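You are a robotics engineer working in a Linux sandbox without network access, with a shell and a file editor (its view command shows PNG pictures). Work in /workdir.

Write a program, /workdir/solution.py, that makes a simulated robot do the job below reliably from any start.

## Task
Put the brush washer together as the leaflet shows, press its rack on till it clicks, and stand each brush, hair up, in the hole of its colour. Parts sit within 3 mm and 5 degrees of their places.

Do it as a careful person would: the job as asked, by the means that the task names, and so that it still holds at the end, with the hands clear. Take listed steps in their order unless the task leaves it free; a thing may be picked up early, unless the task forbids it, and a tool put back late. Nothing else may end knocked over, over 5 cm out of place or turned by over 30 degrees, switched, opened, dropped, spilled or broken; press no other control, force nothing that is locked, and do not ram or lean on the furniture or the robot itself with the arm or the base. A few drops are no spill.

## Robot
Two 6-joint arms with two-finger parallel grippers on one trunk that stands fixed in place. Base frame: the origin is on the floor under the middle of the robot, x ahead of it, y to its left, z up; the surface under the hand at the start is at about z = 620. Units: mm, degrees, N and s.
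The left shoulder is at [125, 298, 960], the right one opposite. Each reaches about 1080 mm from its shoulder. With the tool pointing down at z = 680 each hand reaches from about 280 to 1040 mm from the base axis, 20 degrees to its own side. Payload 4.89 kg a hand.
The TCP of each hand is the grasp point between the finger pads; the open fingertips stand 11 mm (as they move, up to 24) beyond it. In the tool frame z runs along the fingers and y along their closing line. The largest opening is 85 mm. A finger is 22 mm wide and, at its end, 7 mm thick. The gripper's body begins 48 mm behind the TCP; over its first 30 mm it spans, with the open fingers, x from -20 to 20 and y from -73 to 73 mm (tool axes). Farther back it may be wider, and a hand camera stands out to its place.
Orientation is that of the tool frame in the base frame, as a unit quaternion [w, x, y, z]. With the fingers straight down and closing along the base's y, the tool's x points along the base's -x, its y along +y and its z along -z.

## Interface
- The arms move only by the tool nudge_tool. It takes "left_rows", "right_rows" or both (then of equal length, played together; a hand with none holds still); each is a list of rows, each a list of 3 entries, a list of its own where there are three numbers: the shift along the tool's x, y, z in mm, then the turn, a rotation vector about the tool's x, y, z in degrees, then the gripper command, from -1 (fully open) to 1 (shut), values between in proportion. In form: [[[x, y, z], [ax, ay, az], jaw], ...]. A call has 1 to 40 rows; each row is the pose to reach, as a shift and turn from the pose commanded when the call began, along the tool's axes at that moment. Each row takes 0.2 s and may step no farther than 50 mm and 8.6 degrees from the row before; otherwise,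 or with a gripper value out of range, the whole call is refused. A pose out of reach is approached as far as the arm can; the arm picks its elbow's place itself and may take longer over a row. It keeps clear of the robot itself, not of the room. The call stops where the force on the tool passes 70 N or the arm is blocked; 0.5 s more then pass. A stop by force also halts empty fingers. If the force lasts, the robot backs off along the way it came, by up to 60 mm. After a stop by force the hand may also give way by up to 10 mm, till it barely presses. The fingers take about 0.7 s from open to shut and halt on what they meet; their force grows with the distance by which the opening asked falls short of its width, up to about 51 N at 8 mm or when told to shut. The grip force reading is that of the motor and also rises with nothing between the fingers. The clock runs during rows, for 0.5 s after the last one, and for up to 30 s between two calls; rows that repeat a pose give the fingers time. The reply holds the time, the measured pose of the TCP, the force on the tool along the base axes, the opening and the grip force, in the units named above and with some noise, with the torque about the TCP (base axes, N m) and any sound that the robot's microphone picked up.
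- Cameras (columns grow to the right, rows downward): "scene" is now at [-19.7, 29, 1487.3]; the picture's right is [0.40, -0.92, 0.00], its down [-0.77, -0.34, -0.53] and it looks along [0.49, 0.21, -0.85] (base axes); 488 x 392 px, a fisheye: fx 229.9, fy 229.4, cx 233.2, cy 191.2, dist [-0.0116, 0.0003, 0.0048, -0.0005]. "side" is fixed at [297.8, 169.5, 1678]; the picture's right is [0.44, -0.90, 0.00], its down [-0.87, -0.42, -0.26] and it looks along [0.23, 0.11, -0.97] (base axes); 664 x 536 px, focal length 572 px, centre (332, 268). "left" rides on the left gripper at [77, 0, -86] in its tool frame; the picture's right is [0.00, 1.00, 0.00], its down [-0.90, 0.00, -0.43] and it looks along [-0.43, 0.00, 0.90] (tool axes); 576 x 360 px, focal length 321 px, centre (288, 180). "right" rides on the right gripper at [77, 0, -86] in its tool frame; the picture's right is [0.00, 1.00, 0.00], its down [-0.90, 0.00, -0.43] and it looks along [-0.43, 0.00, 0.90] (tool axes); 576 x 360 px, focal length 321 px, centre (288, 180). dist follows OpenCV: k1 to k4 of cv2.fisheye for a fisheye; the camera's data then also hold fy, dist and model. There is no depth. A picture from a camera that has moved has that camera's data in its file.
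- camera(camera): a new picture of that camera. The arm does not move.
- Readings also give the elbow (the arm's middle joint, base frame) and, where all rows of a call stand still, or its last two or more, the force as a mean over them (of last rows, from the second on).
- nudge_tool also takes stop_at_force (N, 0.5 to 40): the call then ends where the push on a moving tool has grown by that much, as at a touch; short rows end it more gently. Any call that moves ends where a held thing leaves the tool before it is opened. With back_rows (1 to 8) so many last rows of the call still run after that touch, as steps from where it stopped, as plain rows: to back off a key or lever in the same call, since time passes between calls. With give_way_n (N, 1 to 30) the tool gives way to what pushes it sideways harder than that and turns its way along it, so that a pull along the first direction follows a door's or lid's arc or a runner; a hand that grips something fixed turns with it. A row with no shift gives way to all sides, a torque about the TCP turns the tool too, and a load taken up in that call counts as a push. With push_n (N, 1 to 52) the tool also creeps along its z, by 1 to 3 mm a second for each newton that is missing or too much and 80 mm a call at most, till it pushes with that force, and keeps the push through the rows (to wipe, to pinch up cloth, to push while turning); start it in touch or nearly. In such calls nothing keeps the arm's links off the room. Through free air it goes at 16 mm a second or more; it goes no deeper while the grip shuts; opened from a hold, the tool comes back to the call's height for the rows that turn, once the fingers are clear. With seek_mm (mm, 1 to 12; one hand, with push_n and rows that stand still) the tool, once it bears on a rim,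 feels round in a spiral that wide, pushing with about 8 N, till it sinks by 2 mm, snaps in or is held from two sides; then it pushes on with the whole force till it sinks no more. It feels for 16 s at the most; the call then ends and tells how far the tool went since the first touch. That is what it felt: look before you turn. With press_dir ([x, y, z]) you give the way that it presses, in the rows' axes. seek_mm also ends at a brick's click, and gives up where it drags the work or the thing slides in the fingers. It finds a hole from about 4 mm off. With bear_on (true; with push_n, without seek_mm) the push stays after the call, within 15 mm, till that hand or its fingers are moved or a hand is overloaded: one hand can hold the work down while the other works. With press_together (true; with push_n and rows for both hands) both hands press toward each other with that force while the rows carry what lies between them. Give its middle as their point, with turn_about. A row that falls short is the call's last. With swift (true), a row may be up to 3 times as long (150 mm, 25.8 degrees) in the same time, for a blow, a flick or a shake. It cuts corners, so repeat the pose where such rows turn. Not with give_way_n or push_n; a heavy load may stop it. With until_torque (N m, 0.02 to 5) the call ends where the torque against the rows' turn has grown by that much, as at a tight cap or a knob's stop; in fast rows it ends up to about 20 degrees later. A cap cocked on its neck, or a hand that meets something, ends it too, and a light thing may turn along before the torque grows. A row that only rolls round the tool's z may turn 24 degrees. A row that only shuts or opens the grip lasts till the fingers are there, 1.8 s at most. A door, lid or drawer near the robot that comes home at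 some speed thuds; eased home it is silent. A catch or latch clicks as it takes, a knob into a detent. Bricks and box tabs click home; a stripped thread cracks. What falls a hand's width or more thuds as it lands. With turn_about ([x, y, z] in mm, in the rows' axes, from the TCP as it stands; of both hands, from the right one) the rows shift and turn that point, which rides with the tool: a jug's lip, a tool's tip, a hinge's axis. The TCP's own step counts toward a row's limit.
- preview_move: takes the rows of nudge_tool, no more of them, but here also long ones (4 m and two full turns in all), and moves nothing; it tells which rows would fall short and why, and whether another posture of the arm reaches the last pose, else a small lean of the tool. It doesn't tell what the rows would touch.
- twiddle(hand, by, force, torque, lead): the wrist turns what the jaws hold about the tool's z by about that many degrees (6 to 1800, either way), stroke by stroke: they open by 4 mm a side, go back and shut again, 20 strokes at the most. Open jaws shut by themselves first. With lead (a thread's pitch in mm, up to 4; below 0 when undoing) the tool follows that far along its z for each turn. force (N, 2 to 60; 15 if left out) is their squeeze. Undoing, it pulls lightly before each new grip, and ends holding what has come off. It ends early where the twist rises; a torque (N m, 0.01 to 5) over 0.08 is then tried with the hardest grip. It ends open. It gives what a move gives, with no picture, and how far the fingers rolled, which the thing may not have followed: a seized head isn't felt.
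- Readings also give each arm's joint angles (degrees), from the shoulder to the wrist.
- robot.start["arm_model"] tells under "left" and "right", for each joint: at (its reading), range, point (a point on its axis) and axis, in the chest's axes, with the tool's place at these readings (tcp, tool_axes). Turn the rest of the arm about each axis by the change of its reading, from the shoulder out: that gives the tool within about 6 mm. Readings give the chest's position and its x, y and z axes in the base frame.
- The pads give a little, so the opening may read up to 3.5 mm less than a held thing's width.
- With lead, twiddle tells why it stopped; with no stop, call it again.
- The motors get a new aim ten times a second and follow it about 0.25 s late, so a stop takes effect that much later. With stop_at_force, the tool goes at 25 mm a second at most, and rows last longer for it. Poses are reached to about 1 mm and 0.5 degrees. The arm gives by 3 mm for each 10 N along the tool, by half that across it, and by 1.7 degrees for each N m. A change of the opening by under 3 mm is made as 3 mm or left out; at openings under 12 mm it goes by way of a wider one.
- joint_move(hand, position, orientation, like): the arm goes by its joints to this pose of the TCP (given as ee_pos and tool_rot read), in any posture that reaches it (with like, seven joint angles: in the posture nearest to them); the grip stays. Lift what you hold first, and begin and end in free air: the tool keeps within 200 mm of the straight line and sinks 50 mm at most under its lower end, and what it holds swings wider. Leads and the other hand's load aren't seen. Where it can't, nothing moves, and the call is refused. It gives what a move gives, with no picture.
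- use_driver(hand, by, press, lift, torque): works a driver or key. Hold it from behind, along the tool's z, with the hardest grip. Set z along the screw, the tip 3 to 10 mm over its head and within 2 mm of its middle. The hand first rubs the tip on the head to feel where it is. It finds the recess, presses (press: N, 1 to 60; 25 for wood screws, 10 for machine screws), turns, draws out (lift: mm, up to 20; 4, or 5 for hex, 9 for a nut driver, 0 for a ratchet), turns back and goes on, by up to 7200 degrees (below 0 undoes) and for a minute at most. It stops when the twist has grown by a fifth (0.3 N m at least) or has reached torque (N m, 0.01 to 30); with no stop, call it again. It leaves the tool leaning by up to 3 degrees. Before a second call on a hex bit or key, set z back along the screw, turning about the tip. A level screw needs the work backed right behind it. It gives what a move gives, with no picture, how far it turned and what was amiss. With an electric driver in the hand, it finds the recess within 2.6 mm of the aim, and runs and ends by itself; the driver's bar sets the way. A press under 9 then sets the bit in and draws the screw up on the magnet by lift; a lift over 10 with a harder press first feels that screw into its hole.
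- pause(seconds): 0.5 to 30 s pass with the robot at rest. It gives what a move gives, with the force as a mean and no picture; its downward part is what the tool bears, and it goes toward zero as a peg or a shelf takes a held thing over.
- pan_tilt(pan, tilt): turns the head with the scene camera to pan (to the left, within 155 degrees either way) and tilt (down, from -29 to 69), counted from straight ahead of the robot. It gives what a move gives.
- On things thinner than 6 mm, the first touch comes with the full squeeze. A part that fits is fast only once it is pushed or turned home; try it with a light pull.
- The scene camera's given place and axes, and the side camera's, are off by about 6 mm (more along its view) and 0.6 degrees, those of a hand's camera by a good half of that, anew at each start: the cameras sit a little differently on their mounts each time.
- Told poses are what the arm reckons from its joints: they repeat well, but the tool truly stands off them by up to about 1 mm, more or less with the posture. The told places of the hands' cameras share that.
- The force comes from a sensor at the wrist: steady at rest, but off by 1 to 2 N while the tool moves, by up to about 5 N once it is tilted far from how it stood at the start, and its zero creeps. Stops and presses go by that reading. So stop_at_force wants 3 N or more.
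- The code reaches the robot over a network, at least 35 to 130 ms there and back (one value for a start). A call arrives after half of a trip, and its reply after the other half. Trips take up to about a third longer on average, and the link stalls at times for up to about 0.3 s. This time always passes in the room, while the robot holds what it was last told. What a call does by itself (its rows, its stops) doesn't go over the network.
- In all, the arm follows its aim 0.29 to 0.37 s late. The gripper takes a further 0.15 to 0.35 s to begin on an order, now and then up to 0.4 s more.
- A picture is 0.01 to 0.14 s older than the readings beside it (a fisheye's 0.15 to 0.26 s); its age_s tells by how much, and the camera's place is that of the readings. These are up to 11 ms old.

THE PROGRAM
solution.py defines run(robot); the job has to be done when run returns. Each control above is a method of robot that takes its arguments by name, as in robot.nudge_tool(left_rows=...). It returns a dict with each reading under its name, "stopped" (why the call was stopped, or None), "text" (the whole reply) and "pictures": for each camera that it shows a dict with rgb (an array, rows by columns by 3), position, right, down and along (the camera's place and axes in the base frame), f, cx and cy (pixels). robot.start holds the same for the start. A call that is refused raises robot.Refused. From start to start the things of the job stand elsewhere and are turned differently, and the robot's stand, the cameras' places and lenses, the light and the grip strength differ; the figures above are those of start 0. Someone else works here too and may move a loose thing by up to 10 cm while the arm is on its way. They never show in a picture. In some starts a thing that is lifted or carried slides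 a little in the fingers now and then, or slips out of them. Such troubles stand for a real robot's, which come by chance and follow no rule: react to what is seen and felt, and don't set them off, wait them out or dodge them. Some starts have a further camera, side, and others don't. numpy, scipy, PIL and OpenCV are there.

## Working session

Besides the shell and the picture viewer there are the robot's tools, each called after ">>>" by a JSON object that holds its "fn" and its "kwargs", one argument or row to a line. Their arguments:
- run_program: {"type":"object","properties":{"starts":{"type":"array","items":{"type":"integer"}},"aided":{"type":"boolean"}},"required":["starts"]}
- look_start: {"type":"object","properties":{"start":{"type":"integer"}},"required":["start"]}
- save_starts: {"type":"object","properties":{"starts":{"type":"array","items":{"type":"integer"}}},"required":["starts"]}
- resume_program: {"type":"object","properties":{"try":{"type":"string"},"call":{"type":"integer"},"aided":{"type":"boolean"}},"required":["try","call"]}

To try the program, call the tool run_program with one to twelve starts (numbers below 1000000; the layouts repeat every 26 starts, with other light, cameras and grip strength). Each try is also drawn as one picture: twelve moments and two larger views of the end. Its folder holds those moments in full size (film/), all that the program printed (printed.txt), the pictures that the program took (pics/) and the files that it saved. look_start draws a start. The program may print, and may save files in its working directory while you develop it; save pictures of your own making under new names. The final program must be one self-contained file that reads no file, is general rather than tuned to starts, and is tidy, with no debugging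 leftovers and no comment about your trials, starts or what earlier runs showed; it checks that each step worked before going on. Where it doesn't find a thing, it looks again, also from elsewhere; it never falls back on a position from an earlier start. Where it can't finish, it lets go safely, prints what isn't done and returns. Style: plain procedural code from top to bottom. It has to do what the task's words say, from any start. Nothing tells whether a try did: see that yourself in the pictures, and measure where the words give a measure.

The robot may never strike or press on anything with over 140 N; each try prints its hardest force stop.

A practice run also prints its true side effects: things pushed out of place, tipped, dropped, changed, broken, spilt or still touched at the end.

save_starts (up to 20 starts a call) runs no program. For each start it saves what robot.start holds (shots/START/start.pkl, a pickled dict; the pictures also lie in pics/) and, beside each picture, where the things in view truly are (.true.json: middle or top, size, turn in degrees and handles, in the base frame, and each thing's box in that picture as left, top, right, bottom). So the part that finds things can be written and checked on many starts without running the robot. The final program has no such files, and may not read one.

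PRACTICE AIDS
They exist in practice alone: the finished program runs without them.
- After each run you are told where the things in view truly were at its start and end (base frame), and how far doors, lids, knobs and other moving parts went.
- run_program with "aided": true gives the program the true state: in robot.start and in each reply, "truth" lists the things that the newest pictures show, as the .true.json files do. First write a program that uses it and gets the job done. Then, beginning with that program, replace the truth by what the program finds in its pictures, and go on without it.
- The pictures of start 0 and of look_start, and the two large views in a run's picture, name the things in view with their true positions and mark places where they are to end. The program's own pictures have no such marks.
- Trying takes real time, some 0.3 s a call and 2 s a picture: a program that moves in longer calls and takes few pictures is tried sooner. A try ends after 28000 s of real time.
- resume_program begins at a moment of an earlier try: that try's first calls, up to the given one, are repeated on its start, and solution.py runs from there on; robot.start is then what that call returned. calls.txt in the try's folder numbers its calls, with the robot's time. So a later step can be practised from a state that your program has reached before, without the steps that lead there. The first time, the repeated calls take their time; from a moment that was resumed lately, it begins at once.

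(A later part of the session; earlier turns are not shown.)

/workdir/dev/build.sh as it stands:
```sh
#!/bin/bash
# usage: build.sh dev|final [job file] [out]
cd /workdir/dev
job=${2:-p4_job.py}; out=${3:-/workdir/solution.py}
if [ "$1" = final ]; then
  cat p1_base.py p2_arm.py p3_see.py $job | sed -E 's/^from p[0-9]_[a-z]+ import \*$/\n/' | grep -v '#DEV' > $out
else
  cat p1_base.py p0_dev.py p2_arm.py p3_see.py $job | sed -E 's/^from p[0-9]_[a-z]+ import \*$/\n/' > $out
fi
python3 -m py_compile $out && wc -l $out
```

```bash
cd /workdir && cat dev/p3_see.py
```

```text
from p2_arm import *
# ---------------------------------------------------------------- pictures

HUES = {'grey': [(0, 0)], 'wood': [(0.155, -0.21)], 'red': [(0.9, -0.12)], 'yellow': [(0.21, -1.1)],
        'blue': [(-0.3, 0.42), (-0.13, 0.22)], 'teal': [(-0.8, -0.03), (-0.36, 0)],
        'green': [(-0.55, -0.5), (-0.32, -0.3)]}   # the log of red and of blue over green, in light and in shade
LOOSE = (5, 5, 6, 4, 4, 5)
AIM = 18   # the middle of what the fingers leave free of a picture lies this far off the tool's z


def told_eye(picture):
    T = shift(*picture['position'])
    T[:3, :3] = Rotation.from_matrix(np.c_[picture['right'], picture['down'], picture['along']]).as_matrix()
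    return T


def colour_cast(camera, hues):
    """The tint that best lays grey and wood on the two commonest hues in all of a camera's pictures."""
    counts = np.histogram2d(*hues.T, bins=120, range=[[-0.6, 0.6]] * 2)[0]
    state.hue_counts[camera] = state.hue_counts.get(camera, 0) + counts
    common = np.log(cv2.GaussianBlur(state.hue_counts[camera], (0, 0), 3) + 1)
    tints = np.array(list(itertools.product(np.arange(-0.2, 0.21, 0.01), repeat=2)))
    scores = sum(sample(common, (tints + HUES[colour])[:, ::-1] * 100 + 59.5) for colour in ('grey', 'wood'))
    return tints[np.argmax(scores - 25 * (tints ** 2).sum(1))]


def view_of(camera, picture):
    """A picture as a pinhole would see it, with the colour of each pixel and the robot as it stood."""
    rgb = picture['rgb']
    lens = np.array([[picture['f'], 0, picture['cx'] - 0.5], [0, picture.get('fy', picture['f']), picture['cy'] - 0.5],
                     [0, 0, 1]])
    if 'dist' in picture:
        model = cv2.fisheye if picture.get('model') == 'fisheye' else cv2
        straight = np.array([[picture['f'], 0, 400], [0, picture['f'], 300], [0, 0, 1]])
        maps = model.initUndistortRectifyMap(lens, picture['dist'], np.eye(3), straight, (800, 600), cv2.CV_32FC1)
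        rgb, lens = cv2.remap(rgb, *maps, cv2.INTER_LINEAR), straight
    rgb = cv2.GaussianBlur(rgb.astype(np.float32), (0, 0), 0.6)
    view = SimpleNamespace(camera=camera, holder=tool(camera) if camera in HANDS else told_eye(picture), lens=lens,
                           rgb=rgb, size=np.array(rgb.shape[1::-1]))
    arms = np.concatenate([arm_now(hand, loaded=False) for hand in HANDS])
    view.arms = arms[np.linalg.norm(arms[:, :3] - eye(view)[:3, 3], axis=1) > arms[:, 3] + 25]
    view.robot = robot_mask(view)
    logs = np.log(cv2.GaussianBlur(rgb, (0, 0), 0.6) + 8)
    hue = logs[..., ::2] - logs[..., 1:2]
    hue -= colour_cast(camera, hue[(rgb.min(-1) > 30) & (rgb.max(-1) < 240) & (view.robot == 0)])
    misses = [np.min([((hue - np.float32(h)) ** 2).sum(-1) for h in shades], axis=0) for shades in HUES.values()]
    nearest = np.argmin(misses, axis=0)
    view.colour = {name: np.uint8(nearest == k) for k, name in enumerate(HUES)}
    return view


def snap(camera):
    return view_of(camera, state.robot.camera(camera=camera)['pictures'][camera])


def eye(view):
    return view.holder @ state.mounts.get(view.camera, np.eye(4))


def project(view, points):
    p = apply(inv(eye(view)), points) @ view.lens.T
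    return p[..., :2] / np.maximum(p[..., 2:], 1)


def on_plane(view, pixels, height):
    """Where the rays of these pixels meet a level plane."""
    C = eye(view)
    rays = (np.asarray(pixels) - view.lens[:2, 2]) / view.lens.diagonal()[:2] @ C[:3, :2].T + C[:3, 2]
    return C[:3, 3] + rays * (height - C[2, 3]) / np.minimum(rays[..., 2:], -1e-3)


def sample(image, pixels):
    flat = pixels.reshape(len(pixels), -1, 2).astype(np.float32)
    how = cv2.INTER_CUBIC if image.ndim == 3 else cv2.INTER_LINEAR
    return cv2.remap(image.astype(np.float32), flat, None, how).reshape(pixels.shape[:-1] + image.shape[2:])


def silhouette(view, groups):
    """The pixels that convex bodies cover, each given by points."""
    mask = np.zeros(view.rgb.shape[:2], np.uint8)
    for pixels, depth in zip(project(view, groups), apply(inv(eye(view)), groups)[..., 2]):
        if (depth > 10).any():
            cv2.fillConvexPoly(mask, cv2.convexHull(np.int32(pixels[depth > 10] * 8)), 1, shift=3)
    return mask


def robot_mask(view):
    around = unit(lattice(np.array([box(-1, 1, -1, 1, -1, 1)]), 4))
    arms = view.arms[:, None, :3] + (view.arms[:, 3, None, None] + 5) * around
    return silhouette(view, arms) | silhouette(view, apply(state.chest, lattice(TRUNK[:1], 9)))


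def things(without):
    """The name and pose of each part that has been seen, whether it is held or not."""
    held = {load[0]: tool(hand) @ load[1] for hand, load in state.held.items() if load}
    return {name: T for name, T in {**state.places, **held}.items() if name != without}


def screens(without):
    """The boxes that can hide a part."""
    solids = [(T, SHAPES[name]) for name, T in things(without).items()]
    return solids + [(state.chest, TRUNK[:1])] + (leaflet_solids() if state.leaflet is not None else [])


def in_sight(points, origin, solids, balls=np.zeros((0, 4)), slack=3.0):
    """Which points can be seen from the origin. What lies within the slack of a point does not hide it."""
    rays, lengths = unit(origin - points), np.linalg.norm(origin - points, axis=1)[:, None]
    along = rays @ (balls[:, :3] - origin).T
    missed = ((balls[:, :3] - origin) ** 2).sum(1) - along ** 2 > (balls[:, 3] + 1) ** 2
    free = (missed | (along > 0) | (-along > lengths)).all(1)
    for T, boxes in solids:
        steps = (rays @ T[:3, :3] + 1e-9)[:, None, None]
        reach = (boxes + [[0.03], [-0.03]] - apply(inv(T), points)[:, None, None]) / steps
        enter, leave = reach.min(2).max(-1), reach.max(2).min(-1)
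        free &= ~((leave > np.maximum(enter, slack)) & (enter < lengths)).any(1)
    return free


# ---------------------------------------------------------------- fitting a part's edges to pictures

def edge_clues(name, T, view, reach):
    """For each edge in sight: its place, its pull per mm, its weight, and the steps in the picture beside it."""
    C = eye(view)
    pieces = apply(T, edges(name, apply(inv(T), C[:3, 3])))
    ends = project(view, pieces)
    keep = (apply(inv(C), pieces)[..., 2].min(1) > 20) & ((ends > 3) & (ends < view.size - 4)).all((1, 2))
    pieces = pieces[keep & (np.linalg.norm(ends[:, 1] - ends[:, 0], axis=1) > 2.5)]
    probes = (np.array([[0.85, 0.15], [0.15, 0.85]]) @ pieces).reshape(-1, 3)
    seen = in_sight(probes, C[:3, 3], screens(name), view.arms)
    if name not in BRUSHES:
        seen &= in_sight(probes, C[:3, 3], [(T, SHAPES[name])], slack=0)
    pieces = pieces[seen.reshape(-1, 2).all(1)]
    if len(pieces) < 3:
        return None
    ends, places = project(view, pieces), pieces.mean(1)
    mid, span = ends.mean(1), ends[:, 1] - ends[:, 0]
    normal = unit(span[:, ::-1] * [-1, 1])
    across = np.arange(-reach - 2, reach + 2.1, 0.5)
    spots = (mid[:, None, None] + span[:, None, None] * np.linspace(-0.35, 0.35, 5)[:, None, None]
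             + normal[:, None, None] * across[:, None])
    profile, coloured = sample(view.rgb, spots).mean(1), sample(view.colour[COLOURS[name]], spots).mean(1)
    slope = np.linalg.norm(profile[:, 2:] - profile[:, :-2], axis=-1)
    before, here, after = slope[:, 2:-4], slope[:, 3:-3], slope[:, 4:-2]
    noise = 2 + 0.025 * profile[:, 4:-4].mean(-1)
    strength = (here >= before) * (here >= after) * here ** 2 / (here ** 2 + noise ** 2)
    cover = silhouette(view, apply(T, lumps(name)))
    for side, share in ((-2, coloured[:, :-8]), (2, coloured[:, 8:])):
        inside = sample(cover, mid + side * normal)[:, None]
        strength *= inside * (0.15 + 0.85 * share) + (1 - inside) * (1 - 0.5 * share)
    offsets = across[4:-4] + np.clip(0.25 * (before - after) / np.minimum(before - 2 * here + after, -1e-6), -0.3, 0.3)
    best = np.argsort(-strength, axis=1)[:, :2 + int(reach) // 5]
    local = apply(inv(C), places)
    pull = np.c_[normal, -(normal * local[:, :2]).sum(1) / local[:, 2]] * view.lens[0, 0] / local[:, 2:] @ C[:3, :3].T
    weights = np.clip(np.linalg.norm(span, axis=1) / 14, 0.4, 1)
    return places, pull, weights, np.take_along_axis(offsets, best, 1), np.take_along_axis(strength, best, 1)


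def leverage(frame, places, pull):
    """How many pixels each edge moves for each mm and each degree of a motion in this frame."""
    pull = pull @ frame[:3, :3]
    return np.c_[pull, np.radians(np.cross(apply(inv(frame), places), pull))]


def likeliest(J, weights, offsets, strengths, mean, spread, blur, starts):
    """The motion that lays most edges on steps in the picture, sought from several starts with a shrinking blur."""
    x = np.r_[np.zeros((1, len(mean))), state.random.normal(mean, spread, (starts, len(mean)))]
    for sigma in np.geomspace(blur, 0.6, 7):
        shares = strengths * np.exp(-0.5 * ((offsets - (x @ J.T)[..., None]) / sigma) ** 2)
        total = shares.sum(-1) + 0.08
        scale = weights / total / sigma ** 2
        normal = (scale * shares.sum(-1))[:, None] * J.T @ J + np.diag(spread ** -2.0)
        x = np.linalg.solve(normal, ((scale * (shares * offsets).sum(-1)) @ J + mean / spread ** 2)[..., None])[..., 0]
    return x[np.argmax(np.log(total) @ weights - 0.5 * (((x - mean) / spread) ** 2).sum(1))]


def fit(name, T, views, spread, frame=None, calibrate=False):
    """Fits a part's pose to pictures. The spread tells how far it may be off, along and about the frame's axes.

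    Gives the pose, the views shifted to agree on it, the share of the edges that were found and their weight.
    It can refine the camera's mount too.
    """
    frame = level(T @ shift(*middle(name))) if frame is None else frame
    spread = np.r_[spread, np.repeat([2.5, 0.4] if calibrate else [1e-3, 1e-3], 3),
                   np.full(3 * len(views), 0.4 if len(views) > 1 else 1e-3)]
    x, first, hand = np.zeros(len(spread)), T, views[0].camera
    mount, views = state.mounts[hand], [SimpleNamespace(**vars(view)) for view in views]
    holders = [view.holder for view in views]
    nearest = min(np.linalg.norm(eye(view)[:3, 3] - centre(name, T)) for view in views)
    doubt = (spread[:3].max() + spread[3:6].max() + spread[6]) * views[0].lens[0, 0] / nearest
    for reach, starts in ((int(np.clip(2 * doubt, 4, 30)), 40), (int(np.clip(doubt / 2, 3, 8)), 8), (3, 0), (2, 0)):
        rows = []
        for k, view in enumerate(views):
            clues = edge_clues(name, T, view, reach)
            if clues:
                own = np.kron(np.eye(len(views))[k], -clues[1])
                J = np.c_[leverage(frame @ pose(x[:6]), *clues[:2]), -leverage(eye(view), *clues[:2]), own]
                rows.append((J, *clues[2:]))
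        if not rows:
            return SimpleNamespace(pose=first, views=views, share=0.0, weight=0.0, merit=0.0)
        J, weights, offsets, strengths = map(np.concatenate, zip(*rows))
        step = likeliest(J, weights, offsets, strengths, -x, spread, max(reach / 5, 0.8), starts)
        x += step
        T = frame @ pose(x[:6]) @ inv(frame) @ first
        state.mounts[hand] = mount @ pose(x[6:12] * calibrate)
        for view, holder, error in zip(views, holders, x[12:].reshape(-1, 3)):
            view.holder = shift(*error) @ holder
    hits = (np.minimum(strengths / 0.3, 1) * (np.abs(offsets - (J @ step)[:, None]) < 1)).max(1)
    show(name, T, views, hits @ weights / weights.sum(), weights.sum(), x) #DEV
    return SimpleNamespace(pose=T, views=views, share=hits @ weights / weights.sum(), weight=weights.sum(),
                           merit=(hits - 0.5) @ weights)


# ---------------------------------------------------------------- finding things in pictures

def marks(boxes, count, colour, weight):
    """Points that should show a colour, or, with a weight below zero, should not."""
    return np.unique(lattice(np.array(boxes), count).reshape(-1, 3), axis=0), colour, weight


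def scan(views, expected, frame, span):
    """The level pose near a frame at which the points of a thing best show their colours, and how well (0 to 1)."""
    terms = [(view, points, weight, cv2.GaussianBlur((2.0 * view.colour[colour] - 1) * (1 - view.robot), (0, 0), 1.5))
             for view in views for points, colour, weight in expected]
    tries = state.random.uniform(-1, 1, (8000, 3)) * span
    for narrow in (0.08, 0.04, 0.02, 0.01, 0.005):
        cos, sin = np.cos(np.radians(tries[:, 2:])), np.sin(np.radians(tries[:, 2:]))
        scores = 0
        for view, points, weight, image in terms:
            x, y, z = points.T
            moved = np.stack([tries[:, :1] + cos * x - sin * y, tries[:, 1:2] + sin * x + cos * y, z + 0 * cos], -1)
            scores += weight * sample(image, project(view, apply(frame, moved))).mean(1)
        best = tries[np.argsort(-scores)[:30]]
        tries = np.r_[best, state.random.normal(np.repeat(best, 20, axis=0), narrow * np.array(span))]
    quality = scores.max() / sum(abs(weight) for _, _, weight in expected)
    return frame @ shift(*best[0, :2]) @ turn(z=best[0, 2]), quality


def scan_for_board(view):
    """A grey basin on a wooden table, with no wood to the table's sides."""
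    top, sides = -BOARD_THICKNESS, (-1, 1)
    expected = [marks([box(-100, 42, -100, 100, 20, 68)], 4, 'grey', 2),
                marks([box(-195, 495, s * 400, s * 492, top, top) for s in sides], 4, 'wood', 2),
                marks([box(-90, 10, s * 135, s * 160, 40, 40) for s in sides], 3, 'wood', 1),
                marks([box(-195, -115, -120, 120, 0, 0), box(130, 170, -120, 120, 0, 0)], 4, 'wood', 1),
                marks([box(-100, 495, s * 508, s * 550, top, top) for s in sides], 4, 'wood', -2)]
    return scan([view], expected, shift(550, 0, TABLE_TOP + BOARD_THICKNESS), (400, 700, 80))


def scan_for_leaflet(views):
    """A grey sheet that leans back, with wood before it and beside it."""
    lean, half = np.degrees(np.arctan2(LEAFLET_DEPTH / 2, LEAFLET_HEIGHT)), LEAFLET_WIDTH / 2
    face = shift(x=-LEAFLET_DEPTH / 2) @ turn(y=lean)
    expected = [marks([box(0, 0, 4 - half, half - 4, 3, 12), box(0, 0, 4 - half, half - 4, 30, 110)], 5, 'grey', 2),
                marks([box(0, 0, s * (half + 4), s * (half + 20), 0, 110) for s in (-1, 1)], 3, 'wood', 1),
                marks([box(-12, -3, -half, half, 0, 0)], 5, 'wood', 1)]
    expected = [(apply(face, points), colour, weight) for points, colour, weight in expected]
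    return scan(views, expected, state.board @ shift(300, 0, -BOARD_THICKNESS), (80, 220, 20))


def patches_of(name, view):
    """The pixels where a part could show, and the numbered patches of its colour among them."""
    covered, grey = view.robot.copy(), COLOURS[name] == 'grey'
    for T, boxes in screens(name):
        if grey or boxes is not SHAPES['basin']:
            covered |= silhouette(view, apply(T, lattice(boxes, 9 if boxes.max() > 200 else 2)))
    ground = apply(inv(state.board), on_plane(view, np.dstack(np.meshgrid(*map(np.arange, view.size))), TABLE_TOP))
    margin = -6 if grey else 100
    on_table = ((ground[..., :2] > BOARD[1, 0, :2] - margin) & (ground[..., :2] < BOARD[1, 1, :2] + margin)).all(-1)
    free = np.uint8(on_table) * (1 - cv2.dilate(covered, np.ones((5, 5))))
    coloured = cv2.morphologyEx(view.colour[COLOURS[name]] * free, cv2.MORPH_OPEN, np.ones((3, 3)))
    return free, cv2.connectedComponents(coloured)[1]


def slide_onto(name, T, view, free, patch, span):
    """Shifts a pose over the table to where its silhouette overlaps a patch most. Gives the overlap too."""
    cover = silhouette(view, apply(T, lumps(name)))
    u, v, w, h = cv2.boundingRect(cover)
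    if w * h == 0:
        return 0.0, T
    window = (w + 2 * span, h + 2 * span), (u + (w - 1) / 2, v + (h - 1) / 2)
    both, shown = (cv2.matchTemplate(cv2.getRectSubPix(layer, *window), np.float32(cover[v:v + h, u:u + w]),
                                     cv2.TM_CCORR) for layer in (patch, free))
    _, overlap, _, offset = cv2.minMaxLoc(both / (0.7 * shown + 0.3 * cover.sum() + patch.sum() - both))
    here = centre(name, T)
    return overlap, shift(*on_plane(view, project(view, here) + offset - span, here[2]) - here) @ T


def search(name, view):
    """Resting poses whose silhouette fits a patch of the part's colour, each with its overlap, the best first."""
    free, labels = patches_of(name, view)
    labels[[0, -1]], labels[:, [0, -1]], free[[0, -1]], free[:, [0, -1]] = 0, 0, 0, 0
    areas, free, found = np.bincount(labels.ravel()), np.float32(free), []
    floor = state.board[2, 3] + (RAIL_HEIGHT / 2 if name in BRUSHES else -2)
    for k in [k for k in 1 + np.argsort(-areas[1:])[:4] if areas[k] > 150]:
        patch, spot = np.float32(labels == k), np.argwhere(labels == k).mean(0)[::-1]
        poses = [shift(z=floor) @ turn(z=yaw) @ resting(name, roll) for roll in ROLLS[name] for yaw in range(0, 360, 10)]
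        poses = [shift(*on_plane(view, spot, centre(name, T)[2])[:2]) @ T for T in poses]
        ranked = sorted((slide_onto(name, T, view, free, patch, 30) for T in poses), key=lambda entry: -entry[0])
        for n, (_, T) in enumerate(ranked[:8]):
            if all(apart(T, U)[1] > 25 for _, U in ranked[:n]):
                about = shift(*centre(name, T))
                found.append(max((slide_onto(name, about @ turn(z=yaw) @ inv(about) @ T, view, free, patch, 20)
                                  for yaw in range(-8, 9, 2)), key=lambda entry: entry[0]))
    return sorted(found, key=lambda entry: -entry[0])


def shown_share(name, T, view):
    """The share of a part's outline box that is in the picture and that nothing known covers."""
    pixels = project(view, apply(T, lumps(name).reshape(-1, 3)))
    cover = silhouette(view, apply(T, lumps(name)))
    in_frame = ((pixels > -12) & (pixels < view.size + 12)).all()
    return in_frame * (cover * patches_of(name, view)[0]).sum() / max(cover.sum(), 1)


def ring_match(T, views):
    """How many of the rack's rings show their colour where this pose puts them, less those that do not."""
    total = 0.0
    for view, (colour, x) in itertools.product(views, RINGS.items()):
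        points, origin = apply(T, circle([x, 0, RACK_TOP + 0.1], 9)[:, 0]), eye(view)[:3, 3]
        pixels = project(view, points)
        seen = in_sight(points, origin, screens('rack'), view.arms) & ((pixels > 0) & (pixels < view.size)).all(1)
        if unit(origin - points[0]) @ T[:3, 2] > 0.2:
            total += np.mean(seen * (1.5 * sample(view.colour[colour], pixels) - 0.5))
    return total


def lookalikes(name, T):
    """The pose, and the half turns of it that may be mistaken for it."""
    halves = {'long divider': 'z', 'scrub plate': 'z', 'rack': 'xyz', 'comb': '', 'short divider': '', 'basin': ''}
    about = shift(z=HANDLE[-1, 0] / 2) if name in BRUSHES else shift(*middle(name) * [0, 0, 1])
    return [T] + [T @ about @ turn(**{axis: 180}) @ inv(about) for axis in halves.get(name, 'y')]


def best_fit(name, poses, views, spread):
    fits = [fit(name, T, views, spread) for T in poses]
    if name == 'rack':
        for result in fits:
            result.merit += 10 * ring_match(result.pose, views)
    return max(fits, key=lambda result: result.merit)


def spot(names, view):
    """Notes the places of those of the parts that a picture shows nearly whole."""
    found = [(overlap, name, T) for name in names for overlap, T in search(name, view) if overlap > 0.55]
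    log('spot', [(name[:3], round(overlap, 2)) for overlap, name, _ in found]) #DEV
    for overlap, name, T in sorted(found, key=lambda entry: -entry[0]):
        if name not in state.places and shown_share(name, T, view) > 0.7:
            rivals = [U for rival, same, U in found if same == name and rival > overlap - 0.08
                      and np.linalg.norm(centre(name, U) - centre(name, T)) < 45]
            result = best_fit(name, rivals, [view], LOOSE)
            if result.share > 0.55:
                state.places[name] = result.pose
```

```bash
cd /workdir && cat dev/p4_job.py
```

```text
from p3_see import *
# ---------------------------------------------------------------- looking

def cheapest(options, extra):
    """Yields options in the order of their whole cost. The extra cost is only worked out where it can matter."""
    waiting = []
    for n, (cost, option) in enumerate(sorted(options, key=lambda entry: entry[0]) + [(np.inf, None)]):
        while waiting and waiting[0][0] <= cost:
            yield heapq.heappop(waiting)[::2]
        total = np.inf if option is None else cost + extra(option)
        if total < np.inf:
            heapq.heappush(waiting, (total, n, option))


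def parked(hand):
    return np.concatenate(arm_balls(hand, HOME, OPEN))


def strain(q):
    """A cost that grows as a joint nears the end of its range."""
    return np.inf if q is None else 3 / (np.minimum(q - JOINT_RANGE[0], JOINT_RANGE[1] - q).min() + 2)


def neighbour_of(hand):
    """Balls over the other arm as it will stand: where it is while it holds something, or else at home."""
    return arm_now(other(hand)) if state.held[other(hand)] else parked(other(hand))


def make_room(hand):
    if not state.held[other(hand)]:
        go_home(other(hand))


def free_hands():
    return [hand for hand in HANDS if not state.held[hand]]


def look(hands, points, distance, elevation, shun=(), name=None, keep_out=()):
    """Takes a picture of some points with one of the hands, if possible not along the directions to shun."""
    target, world, solids = points.mean(0), surroundings(), screens(name)
    neighbours = {hand: neighbour_of(hand) for hand in hands}
    options = []
    for hand, heading, steeper, farther in itertools.product(hands, range(0, 360, 15), (0, 14, -14, -26, 28), (0, 60, 140)):
        T = shift(*target) @ turn(z=heading) @ turn(y=elevation + steeper - 90) @ DOWN @ shift(z=-distance - farther)
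        T = T @ turn(y=AIM) @ shift(*-state.mounts[hand][:3, 3])
        q = solve(hand, T)
        if q is not None:
            alike = sum(max(side @ turn(z=heading)[:3, 0] + 0.3, 0) ** 2 for side in shun)
            cost = np.abs(q - joints(hand)).mean() / 40 + abs(steeper) / 20 + farther / 80 + 3 * alike + strain(q)
            options.append((cost + (np.abs(joints(other(hand)) - HOME).max() > 5), (hand, T, q)))

    def hindrance(option):
        hand, T, q = option
        if clearance(hand, q, width(hand), state.held[hand], world, np.concatenate([neighbours[hand], *keep_out])) < 22:
            return np.inf
        arms = np.concatenate([neighbours[hand][neighbours[hand][:, 3] > 2], *arm_balls(hand, q, OPEN)[:3]])
        return 6 * (1 - in_sight(points, (T @ state.mounts[hand])[:3, 3], solids, arms).mean())

    for _, (hand, T, _) in itertools.islice(cheapest(options, hindrance), 6):
        make_room(hand)
        if travel(hand, T):
            rest()
            return snap(hand)
    raise Trouble('there was no place to look from')


def headings(views, target):
    return [unit((target - eye(view)[:3, 3]) * [1, 1, 0]) for view in views]


def points_on(name):
    """Some points of a part where it now is, spread around its middle."""
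    T, points = things(None)[name], part_balls(name)[:, :3]
    points = apply(T, points[::len(points) // 25 + 1])
    return points - points.mean(0) + centre(name, T)


def look_at(hands, name, earlier=(), distance=240, elevation=60):
    points = points_on(name)
    return look(hands, points, distance, elevation, headings(earlier, points.mean(0)), name)


def set_basin(T):
    """Notes where the basin stands. What has been fitted to it goes along."""
    change = T @ inv(state.places['basin'])
    for name in ['basin'] + state.done:
        state.places[name] = change @ state.places[name]


def refit_basin(views):
    """Notes where the basin stands as the first of the views has it, and gives the views shifted to agree on that."""
    result = fit('basin', state.places['basin'], views, (3, 3, 1, 0.2, 0.2, 1))
    if result.share < 0.6:
        raise Trouble('the basin was not where it had been')
    back = views[0].holder @ inv(result.views[0].holder)
    set_basin(back @ result.pose)
    for view in result.views:
        view.holder = back @ view.holder
    return result.views


def find_board():
    """Finds the table with the head's camera, turning the head until it shows."""
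    view = view_of('scene', state.robot.start['pictures']['scene'])
    for pan in (0, 40, -40, 80, -80, None):
        state.board, quality = scan_for_board(view)
        log('board', twist(state.board), float(quality)) #DEV
        if quality > 0.45:
            return view
        if pan is not None:
            state.reading = state.robot.pan_tilt(pan=pan, tilt=55)
            rest(1)
            view = snap('scene')
    raise Trouble('the table with the basin was not found')


def find_basin():
    """Looks for the basin where it was last seen. What has been fitted to it goes along."""
    last, views = state.places['basin'], []
    for _ in range(4):
        views.append(look_at(free_hands(), 'basin', views, distance=400, elevation=72))
        fitted = {name: state.places.pop(name) for name in ['basin'] + state.done}
        spot(['basin'], views[-1])
        found = state.places.get('basin')
        state.places.update(fitted)
        if found is not None:
            return set_basin(shift(z=last[2, 3] - found[2, 3]) @ level(found))
    raise Trouble('the basin was not found')


def calibrate(hand):
    """Works out how a hand's camera sits on its mount, from pictures of the basin taken from several sides."""
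    views, told = [], state.mounts[hand]
    for _ in range(6):
        views.append(look_at([hand], 'basin', views, distance=280, elevation=68))
        if len(views) >= 3:
            rough = fit('basin', state.places['basin'], views, (5, 5, 2, 0.2, 0.2, 1.5), calibrate=True)
            result = fit('basin', rough.pose, views, (1, 1, 1, 0.1, 0.1, 0.5), calibrate=True)
            if result.share > 0.7:
                set_basin(result.pose)
                return views
            state.mounts[hand] = told
    raise Trouble(f'the pictures of the {hand} camera did not agree')


def survey(names):
    """Looks over the table, patch by patch and from changing sides, until these parts have been seen."""
    patches = [(0, 300), (0, -300), (150, -330), (150, 330), (-90, 300), (-90, -300), (0, 0), (170, 0)]
    views = {patch: [] for patch in patches}
    for x, y in patches * 2:
        missing = [name for name in STEPS if name not in things(None)]
        if not set(missing) & set(names):
            return
        points = apply(state.board, lattice(np.array([box(x - 90, x + 90, y - 130, y + 130, 90, 90)]), 3)[0])
        views[x, y].append(look(free_hands(), points, 400, 72, headings(views[x, y], points.mean(0))))
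        spot(missing, views[x, y][-1])


def inspect(name):
    """Looks closely at a loose part from two sides or more, to know its pose and which way round it lies."""
    views, hands = [], HANDS
    for _ in range(5):
        if name not in state.places:
            survey([name])
            views, hands = [], HANDS
        if name not in state.places:
            break
        views.append(look_at(hands, name, views))
        hands = [views[-1].camera]
        result = best_fit(name, lookalikes(name, state.places[name]), views[-3:], LOOSE)
        if result.share < 0.65:
            del state.places[name]
            spot([name], views[-1])
            views = []
            continue
        state.places[name] = result.pose
        if len(views) > 1 and (name != 'rack' or ring_match(result.pose, views) > 1.5):
            return
    raise Trouble(f'the {name} could not be made out')


# ---------------------------------------------------------------- choosing grips

PINCHES = {   # the point between the pads, the axis along which they close, the width there, and a cost
    'long divider': [((x, 0, z), 'y', 4, cost) for x in (-35, 35) for z, cost in ((62, 0), (45, 1))]
                    + [((x, 0, 32.4), 'z', 65, abs(x) / 100) for x in (-61, 0, 61)],
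    'short divider': [((x, 0, z), 'y', 4, cost) for x, z, cost in ((0, 62, 0), (-28, 48, 1), (28, 48, 1))]
                     + [((x, 0, 32.4), 'z', 65, 0) for x in (-35, 35)],
    'scrub plate': [((0, 26.4, 66), 'y', 6, 0), ((0, 26.4, 45), 'x', 28, 1)]
                   + [((x, y, 3), 'z', 6, 1) for x in (-50, 50) for y in (-30, 30)],
    'comb': [((x, 0, 19), 'y', 8, abs(x) / 60) for x in (-55, -35, -18, 0, 18, 35, 55)]
            + [((x, 0, 15), 'z', 30, abs(x) / 100) for x in (-64, -18, 0, 18, 64)],
    'rack': [((x, 0, 48), 'y', 34, abs(x) / 20) for x in (-45, -25, -10, 0, 10, 25, 45)]
            + [((x, 0, 31), 'z', 62, abs(x) / 100) for x in (-58, -30, 0, 30, 58)],
    **{name: [((0, 0, z), 'y', 10.5, abs(z - 110) / 30) for z in (80, 95, 110, 125)] for name in BRUSHES}}
ENTRY = {'long divider': 65, 'short divider': 65, 'scrub plate': 65, 'comb': 11, 'rack': 7,
         **{name: RACK_TOP - HOLE_FLOOR for name in BRUSHES}}   # how high over its seat a part begins to go in
STANDOFF, HOVER = 45, 40


@lru_cache(None)
def grips(name):
    """The ways to hold a part: the tool's pose in the part's frame, the width, the opening on approach, a cost."""
    axes, found = {'x': turn(z=90), 'y': np.eye(4), 'z': turn(x=90)}, []
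    for (point, axis, span, cost), angle, flip, depth, room in itertools.product(
            PINCHES[name], np.arange(0, 360, 7.5), (0, 180), (11, 7, 3.5, 1), (18, 9)):
        G = shift(*point) @ axes[axis] @ DOWN @ turn(y=angle) @ turn(z=flip) @ shift(z=depth - fingertip(span))
        overhang = apply(inv(G), lattice(SHAPES[name]))[..., 0].max()
        cost += (11 - depth) / 5 + (room < 18) / 2 + max(overhang - 65, 0) / 50
        found.append(SimpleNamespace(pose=G, width=span, opening=min(span + room, OPEN), cost=cost))
    return found


def slant(T):
    """How far a tool pose is from pointing straight down."""
    return np.degrees(np.arccos(np.clip(-T[2, 2], -1, 1)))


def tightness(hand, checks, neighbour):
    """A cost for little room around the arm. Each check is a tool pose, an opening, a load and the surroundings."""
    cost = 0
    for T, opening, load, world in checks:
        q = solve(hand, T)
        gap = clearance(hand, q, opening, load, world, neighbour)
        if gap < 0.3:
            return np.inf
        cost = max(cost, 3 / gap + strain(q))
    return cost


def seats(name):
    """The poses in which a part may end, each with a cost."""
    if name in BRUSHES:
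        hole = state.places['rack'] @ shift(BRUSHES[name], 0, HOLE_FLOOR)
        return [(hole @ turn(z=90 + roll), 0 if roll % 180 == 0 else 4) for roll in range(0, 360, 30)]
    return [(state.places['basin'] @ SEATS[name] @ turn(z=roll), 0) for roll in (0, 180)[:1 + (name in REVERSIBLE)]]


def seat_planner(name):
    """Gives a function that tells, for a hand and a grip, the cost of its best seat and that seat's number."""
    options, bare = seats(name), surroundings(without=[name])
    fitted = [surroundings(more={name: seat}) for seat, _ in options]
    neighbours = {hand: parked(other(hand)) for hand in HANDS}

    def best_seat(hand, G, span):
        costs = []
        for (seat, cost), world in zip(options, fitted):
            T = seat @ G
            checks = [(T, span + 9, None, world), (T @ shift(z=-STANDOFF), span + 9, None, world),
                      (shift(z=ENTRY[name] + HOVER) @ T, span, (name, inv(G)), bare)]
            leaning = slant(T) / (45 if name in BRUSHES else 20)
            costs.append(np.inf if slant(T) > 65 else cost + leaning ** 2 + tightness(hand, checks, neighbours[hand]))
        return min(costs), int(np.argmin(costs))

    return best_seat


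def pick_options(name, onward):
    """Yields the cost, the hand and the grip of the ways to pick up a part, with what follows counted in."""
    T, full, bare = state.places[name], surroundings(), surroundings(without=[name])
    neighbours = {hand: parked(other(hand)) for hand in HANDS}
    options = [(grip.cost + (slant(T @ grip.pose) / 40) ** 2 + np.abs(joints(other(hand)) - HOME).max().clip(0, 20) / 60,
                (hand, grip)) for grip in grips(name) for hand in HANDS
               if slant(T @ grip.pose) < 62 and abs((T @ grip.pose)[2, 1]) < 0.7]

    def extra(option):
        hand, grip = option
        P = T @ grip.pose
        checks = [(P, grip.opening, None, full), (P, grip.width, None, bare), (shift(z=STANDOFF) @ P, grip.width, None, bare)]
        checks += [(P @ shift(z=-back), grip.opening, None, full) for back in (STANDOFF / 2, STANDOFF)]
        cost = onward(hand, grip) if solve(hand, P) is not None else np.inf
        return cost if cost == np.inf else cost + tightness(hand, checks, neighbours[hand])

    return cheapest(options, extra)


def plan_handover(giver, name, G, span):
    """A pose in the air for a held part and a grip there for the other hand, or None."""
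    taker, bare, best_seat = other(giver), surroundings(without=[name]), seat_planner(name)
    part = np.array([inv(shift(*b.mean(0))) for b in SHAPES[name]])[:, :3].reshape(-1, 4).T, np.ptp(SHAPES[name], axis=1) / 2
    giving = np.concatenate([carry(G @ shift(z=-back), hand_balls(min(round(span) + 12, OPEN))) for back in (0, STANDOFF)])

    def extra(grip):
        taking = np.concatenate([carry(grip.pose @ shift(z=-back), hand_balls(round(grip.opening))) for back in (0, STANDOFF)])
        if gap_to_things(taking, part) < 2 or gap_between(giving, taking) < 7:
            return np.inf
        return min(best_seat(taker, grip.pose, grip.width)[0], 30)

    options = [(grip.cost, grip) for grip in grips(name) if grip.opening > grip.width + 12 and grip.cost < 4
               and -0.6 < grip.pose[:3, 2] @ G[:3, 2] < 0.9]
    spots = [(height / 60 + 2 * (np.hypot(x, y) < 220) + abs(y) / 400, apply(state.board, (x, y, height)))
             for x in (-80, 0, 80) for y in range(-360, 361, 120) for height in (110, 160, 230, 320)]
    for cost, grip in itertools.islice(cheapest(options, extra), 25):
        upright = np.eye(4)
        upright[:3, :3] = Rotation.align_vectors([[0, 0, -1]], [unit(G[:3, 2] + grip.pose[:3, 2])])[0].as_matrix()

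        def crowding(T):
            held, taking = T @ G, T @ grip.pose
            q = solve(giver, held)
            if q is None or solve(taker, taking) is None:
                return np.inf
            arm = np.concatenate(arm_balls(giver, q, span)[:5])
            checks = [(held, span, (name, inv(G)), bare), (held @ shift(z=-STANDOFF), OPEN, None, bare)]
            return 8 * (tightness(giver, checks, parked(taker))
                        + tightness(taker, [(taking @ shift(z=-back), OPEN, None, bare) for back in (0, STANDOFF)], arm))

        poses = [(price, shift(*place) @ turn(z=yaw) @ upright @ shift(*-middle(name)))
                 for price, place in spots for yaw in range(0, 360, 30)]
        price, T = next(cheapest(poses, crowding), (np.inf, None))
        if price < 14:
            return SimpleNamespace(pose=T, grip=grip, cost=cost + price / 4)
    return None


# ---------------------------------------------------------------- taking and handing over

def holder_of(name):
    return next((hand for hand, load in state.held.items() if load and load[0] == name), None)


def take(hand, name, grip):
    """Comes up to a part, looks once more, and grips it."""
    set_fingers(hand, grip.opening)
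    if not travel(hand, things(None)[name] @ grip.pose @ shift(z=-STANDOFF)):
        return False
    rest()
    result = fit(name, things(None)[name], [snap(hand)], (2, 2, 2, 1, 1, 1))
    if result.share < 0.55 and result.weight > 4:
        raise Trouble(f'the {name} was no longer where it had been')
    goal = result.pose @ grip.pose
    stopped = (move(hand, goal @ shift(z=-STANDOFF)) or move(hand, goal @ shift(z=-4), 5, stop_at_force=6)
               or move(hand, goal, 1, stop_at_force=5))
    if stopped:
        move(hand, tool(hand) @ shift(z=-1.5))
    if apart(tool(hand), goal)[0] < 5:
        set_fingers(hand, 0)
    if abs(width(hand) - grip.width + 1) > 3 or state.opening[hand]:
        set_fingers(hand, grip.opening)
        move(hand, goal @ shift(z=-STANDOFF))
        raise Trouble(f'the {name} was not gripped')
    G = inv(result.pose) @ tool(hand)
    error = twist(inv(grip.pose) @ G) * [1, 0, 1, 0, 1, 0]
    state.held[hand], state.spans[hand] = (name, inv(grip.pose @ pose(error))), grip.width
    state.places.pop(name, None)
    return True


def let_go(hand, room=9):
    """Opens the fingers a little and draws them back."""
    name, H = state.held[hand]
    if not holder_of_other(hand, name):
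        state.places[name] = tool(hand) @ H
    state.held[hand] = None
    set_fingers(hand, min(state.spans[hand] + room, OPEN))
    move(hand, state.aim[hand] @ shift(z=-STANDOFF), 8)


def holder_of_other(hand, name):
    return state.held[other(hand)] and state.held[other(hand)][0] == name


def fetch(name):
    """Picks a part up, if possible so that the same hand can put it in its place."""
    inspect(name)
    best_seat = seat_planner(name)
    direct = pick_options(name, lambda hand, grip: best_seat(hand, grip.pose, grip.width)[0])
    direct = itertools.takewhile(lambda entry: entry[0] < 25, itertools.islice(direct, 4))
    indirect = (entry for entry in itertools.islice(pick_options(name, lambda hand, grip: 0), 0, 60)
                if plan_handover(entry[1][0], name, entry[1][1].pose, entry[1][1].width))
    for cost, (hand, grip) in itertools.chain(direct, indirect):
        log('pick', name, hand, float(cost), twist(grip.pose), grip.opening) #DEV
        go_home(other(hand))
        if take(hand, name, grip):
            stopped = move(hand, shift(z=STANDOFF) @ state.aim[hand], 5, stop_at_force=30)
            if stopped:
                raise Trouble(f'the {name} could not be lifted: {stopped}')
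            return
    raise Trouble(f'there was no way to pick up the {name}')


def look_at_load(hand, keep_out=()):
    """Has the other hand look at a held part from the side. Gives pictures from both hands, the holder's first."""
    name, flat = state.held[hand][0], np.cross(tool(hand)[:3, 1], [0, 0, 1])
    points = np.r_[points_on(name), points_on(name) - [0, 0, 30]]
    side = look([other(hand)], points, 270, 38, [0.7 * flat, -0.7 * flat], name, keep_out)
    return [snap(hand), side]


def check_hold(hand, views):
    """Sees how a part lies between the fingers. It can slide and turn along the pads."""
    name, H = state.held[hand]
    frame = views[0].holder
    result = fit(name, frame @ H, views[1:], (3, 0.7, 3, 0.4, 3, 0.4), frame)
    if result.share < 0.85:
        down = -frame[2, :3] * [1, 0, 1]
        slid = [frame @ shift(*sag * down) @ turn(y=angle) @ H for sag in (0, 12, 24) for angle in (0, -15, 15, -30, 30)]
        result = max([result] + [fit(name, T, views[1:], (6, 0.7, 6, 0.4, 6, 0.4), frame) for T in slid],
                     key=lambda result: result.merit)
    result = fit(name, result.pose, views, (1.5, 0.5, 1.5, 0.4, 1, 0.4), frame)
    if result.share < 0.6:
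        raise Trouble(f'the {name} could not be made out in the hand')
    state.held[hand] = name, inv(result.views[0].holder) @ result.pose
    log('hold', name, twist(state.held[hand][1] @ inv(H))) #DEV


def hand_over(giver):
    name, H = state.held[giver]
    plan, taker = plan_handover(giver, name, inv(H), state.spans[giver]), other(giver)
    if plan is None:
        raise Trouble(f'there was no way to pass the {name} to the other hand')
    log('handover', name, giver, float(plan.cost), twist(inv(state.board) @ plan.pose), twist(plan.grip.pose)) #DEV
    go_home(taker)
    if not travel(giver, plan.pose @ inv(H)):
        raise Trouble(f'the {name} could not be held out to the other hand')
    check_hold(giver, look_at_load(giver))
    distance, angle = apart(H, state.held[giver][1])
    if distance < 5 and angle < 4:
        if not take(taker, name, plan.grip):
            raise Trouble(f'the arms could not meet to pass the {name}')
        let_go(giver, room=12)
        go_home(giver)


# ---------------------------------------------------------------- putting parts in

def put_in(hand, name, number):
    def seat():
        return seats(name)[number][0]

    def over(height):
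        return seat() @ shift(z=height) @ inv(state.held[hand][1])

    def offset():
        return twist(inv(seat()) @ tool(hand) @ state.held[hand][1])

    def watch(views=None):
        if views is None:
            rest()
            views = [snap(hand), snap(other(hand))]
        check_hold(hand, refit_basin(views))
        log('offset', offset()) #DEV

    entry = ENTRY[name]
    go_home(other(hand))
    if not travel(hand, over(entry + HOVER)):
        raise Trouble(f'the {name} could not be brought over its place')
    later = [solve(hand, T) for T in (over(entry), over(0), over(0) @ shift(z=-STANDOFF))]
    watch(look_at_load(hand, [np.concatenate(arm_balls(hand, q, width(hand) + 9)) for q in later if q is not None]))
    for _ in range(4):
        if move(hand, over(entry + 6), 5, stop_at_force=6):
            raise Trouble(f'the {name} touched something over its place')
        watch()
        if np.abs(offset() - [0, 0, entry + 6, 0, 0, 0]).max() < 2.5:
            break
    move(hand, over(entry + 3), 1, stop_at_force=4)
    log('offset', offset()) #DEV
    stopped = move(hand, over(entry - 4), 0.7, stop_at_force=4)
    log('entry', offset()) #DEV
    if stopped:
        down = (-seat()[:3, 2] @ tool(hand)[:3, :3]).tolist()
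        nudge(hand, [state.aim[hand]] * 2, push_n=8, seek_mm=3, press_dir=down)
        log('sought', offset()) #DEV
    if offset()[2] > 4:
        move(hand, shift(z=3 - offset()[2]) @ state.aim[hand], 4, stop_at_force=10)
    log('down', offset()) #DEV
    move(hand, shift(z=-4 - offset()[2]) @ state.aim[hand], 0.7, stop_at_force=6)
    log('seated', offset()) #DEV
    if name == 'rack':
        down = (-seat()[:3, 2] @ tool(hand)[:3, :3]).tolist()
        for push in (15, 30, 45):
            nudge(hand, [state.aim[hand]] * 10, push_n=push, press_dir=down)
            log('pressed', offset()) #DEV
            if 'click' in state.reading['text']:
                break
    if offset()[2] > 3:
        watch()
    if offset()[2] > 3 and name not in BRUSHES:
        raise Trouble(f'the {name} did not go in')
    move(hand, tool(hand))
    let_go(hand)
    state.places[name] = seat()
    state.done.append(name)
    rest()
    result = fit(name, seat(), refit_basin([snap(hand), snap(other(hand))]), (2, 2, 4, 2, 2, 2))
    log('result', twist(inv(seat()) @ result.pose)) #DEV


def fit_part(name):
    if not holder_of(name):
        fetch(name)
    for _ in range(4):
        hand = holder_of(name)
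        cost, number = seat_planner(name)(hand, inv(state.held[hand][1]), state.spans[hand])
        if cost < 25:
            return put_in(hand, name, number)
        hand_over(hand)
    raise Trouble(f'no grip was found to put the {name} in its place')


# ---------------------------------------------------------------- the job

def begin(robot):
    start = robot.start
    state.robot, state.reading, state.random = robot, start, np.random.default_rng(0)
    state.chest = shift(*start['chest position'])
    state.shoulders = {hand: state.chest @ shift(*start['arm_model'][hand]['point'][0]) for hand in HANDS}
    state.mounts = {hand: inv(tool(hand)) @ told_eye(start['pictures'][hand]) for hand in HANDS}
    state.aim = {hand: tool(hand) for hand in HANDS}
    state.opening, state.held, state.spans = dict.fromkeys(HANDS, OPEN), dict.fromkeys(HANDS), {}
    state.places, state.done, state.hue_counts, state.leaflet, state.surveyed = {}, [], {}, None, False
    state.clicked = False


def get_bearings():
    scene = find_board()
    for hand in HANDS:
        take_working_posture(hand)
    state.places['basin'] = state.board
    find_basin()
    views = [view for hand in HANDS for view in calibrate(hand)]
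    state.board = level(state.places['basin'])
    points = apply(state.board, [[210, y, 30] for y in (-200, 0, 200)])
    state.leaflet = scan_for_leaflet([scene, look(HANDS, points, 480, 55), *views])[0]
    log('leaflet', twist(inv(state.board) @ state.leaflet)) #DEV
    survey(STEPS)
    state.surveyed = True


def run(robot):
    robot = counted(robot) #DEV
    begin(robot)
    try:
        get_bearings()
        for name in STEPS:
            log('=====', name) #DEV
            fit_part(name)
        for hand in HANDS:
            go_home(hand)
    except Trouble as trouble:
        print('Not done:', trouble)
```

```bash
cd /workdir && cat dev/off.py dev/t_plan.py dev/mont.py dev/summ.py; ls runs; ls shots | tr '\n' ' '
```

```text
"""offline harness: from off import *"""
import sys,os,pickle,json,glob,time,subprocess
sys.path.insert(0,'/workdir/dev'); sys.path.insert(0,'/tmp')
subprocess.run(['/workdir/dev/build.sh','dev','p4_job.py' if os.path.exists('/workdir/dev/p4_job.py') else '/dev/null','/tmp/sol.py'],stdout=subprocess.DEVNULL)
from sol import *
import sol
from mont import mont
np.set_printoptions(precision=2,suppress=True,linewidth=200)
os.makedirs('/tmp/off',exist_ok=True); DEV['dir']='/tmp/off'
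for f in glob.glob('/tmp/off/*'): os.remove(f)
def boot(s):
    d=pickle.load(open(f'/workdir/shots/{s}/start.pkl','rb'))
    state.reading=d; state.chest=shift(*d['chest position'])
    state.shoulders={h:state.chest@shift(*d['arm_model'][h]['point'][0]) for h in HANDS}
    state.leaflet=None; state.hue_counts={}; state.places={}; state.surveyed=False; state.held={h:None for h in HANDS}
    state.aim={h:tool(h) for h in HANDS}; state.opening={h:OPEN for h in HANDS}; state.random=np.random.default_rng(0)
    state.mounts={h:inv(tool(h))@told_eye(d['pictures'][h]) for h in HANDS}
    return d
def truth(s):
    o={}
    for k in (s%26,s):
        for f in glob.glob(f'/workdir/shots/{k}/pics/*.true.json'):
            for t in json.load(open(f))['things']: o[t['name']]=t
    return o
def load(f):
    d=pickle.load(open(f,'rb')); state.reading=d['r']
    h=min(HANDS,key=lambda h:np.linalg.norm(np.array(d['r'][h+'_ee_pos'])-d['pic']['position']))
    return view_of(h,d['pic'])
ALL=list(range(26))+list(range(1001,1021))
def true_board(s):
    t=truth(s)
    if 'brush basin' in t: b=t['brush basin']; return shift(*b['centre'][:2],629)@turn(z=b['yaw']+90)
    b=t['stippling brush']; return shift(*b['centre'][:2],629)@turn(z=b['yaw']+90)@shift(33,209,0)
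TRUE={'basin':'brush basin','comb':'wiper comb','rack':'brush rack','red brush':'flat wash brush','yellow brush':'stippling brush','green brush':'pointed brush'}
from off import *
def true_places(s):
    t=truth(s); P={'basin':true_board(s)}; B=P['basin']
    P['long divider']=B@shift(82,240,3)@turn(z=-90); P['short divider']=B@shift(-5,240,3)@turn(z=90)
    for n,y in (('yellow',-209),('red',-271),('green',-331)): P[n+' brush']=B@shift(-130,y,20)@turn(y=90)
    for n in ('scrub plate','comb','rack'):
        k=t.get(TRUE.get(n,n))
        if not k: continue
        if n=='rack': R=turn(z=k['yaw'])@turn(x=90)
        elif k['tilt']>45: R=turn(z=k['yaw']+90)@turn(x=100)
        else: R=turn(z=k['yaw']+90)
        P[n]=shift(*k['centre'])@R@shift(*-middle(n))
        if n=='rack': P[n]=shift(z=max(0,k['foot_top_z'][1]-(k['centre'][2]+17)))@P[n]
    return P
def setup(s):
    d=boot(s); state.board=true_board(s); state.done=[]; state.spans={}
    state.leaflet=scan_for_leaflet([view_of(h,d['pictures'][h]) for h in ('left','right','scene')])[0]
    state.places=true_places(s); state.surveyed=True
    state.reading=dict(d)
    for h in HANDS: state.reading[h+'_joint angles']=np.insert(HOME,2,0)
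if __name__=='__main__':
  for s in map(int,sys.argv[1:]):
    setup(s); o=[]
    for name in STEPS:
        t0=time.time()
        if name in state.places:
            bs=seat_planner(name)
            r=next(pick_options(name,lambda h,g:bs(h,g.pose,g.width)[0]),None)
            if r and r[0]<25:
                h,g=r[1]; c,n=bs(h,g.pose,g.width)
                o.append('%s %s %.1f(%d/%d%s)'%(name[:3],h[0],r[0],slant(state.places[name]@g.pose),slant(seats(name)[n][0]@g.pose),'*' if seats(name)[n][1] else ''))
            else:
                for k,(c,(h,g)) in enumerate(itertools.islice(pick_options(name,lambda h,g:0),60)):
                    p=plan_handover(h,name,g.pose,g.width)
                    if p: o.append('%s H#%d %s %.1f x%d>x%d %.1f @%s'%(name[:3],k,h[0],c,g.pose[0,3],p.grip.pose[0,3],p.cost,apply(inv(state.board),centre(name,p.pose)).round().astype(int))); break
                else: o.append(name+' NONE')
            if time.time()-t0>2: o[-1]+=' %.0fs'%(time.time()-t0)
        state.places[name]=seats(name)[0][0]
    print(s,' | '.join(o),flush=True)
import cv2, numpy as np, sys
def mont(files,cols,out,scale=1.0):
    ims=[cv2.imread(f) if isinstance(f,str) else f for f in files]
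    ims=[cv2.resize(i,None,fx=scale,fy=scale,interpolation=cv2.INTER_AREA if scale<1 else cv2.INTER_CUBIC) for i in ims]
    h=max(i.shape[0] for i in ims); w=max(i.shape[1] for i in ims)
    rows=(len(ims)+cols-1)//cols
    M=np.zeros((rows*h,cols*w,3),np.uint8)
    for k,i in enumerate(ims):
        M[k//cols*h:k//cols*h+i.shape[0],k%cols*w:k%cols*w+i.shape[1]]=i
    cv2.imwrite(out,M)
if __name__=='__main__':
    mont(sys.argv[4:],int(sys.argv[1]),sys.argv[3],float(sys.argv[2]))
import pickle, json, glob, os,sys
for s in range(20,26):
    d=pickle.load(open(f'shots/{s}/start.pkl','rb'))
    T={}
    for f in glob.glob(f'shots/{s}/pics/*.true.json'):
        for t in json.load(open(f))['things']: T[t['name']]=t
    print('==',s,list(d['pictures']),d['left_ee_pos'],d['right_ee_pos'],d['head pan, tilt'])
    print('   ',d['left_joint angles'],d['right_joint angles'])
    for n in sorted(T):
        t=T[n]
        if 'size' not in t: print(t); continue
        if any(k in n for k in ('basin','rack','scrub','comb','leaf','long')): print('   ',n,t['centre'],t['yaw'],t['tilt'],t['foot_top_z'])
002_start1
004_start0
005_start1
006_start0
007_start0
008_start0
010_start0
011_start0
011_start3
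012_start0
012_start16
012_start3
013_start14
0 1 10 1001 1002 1003 1004 1005 1006 1007 1008 1009 1010 1011 1012 1013 1014 1015 1016 1017 1018 1019 1020 11 12 13 14 15 16 17 18 19 2 20 2010 2016 2036 2042 2062 2068 2088 2094 21 2114 2120 2140 2146 2166 2172 22 23 24 25 3 4 5 6 7 8 9 
```

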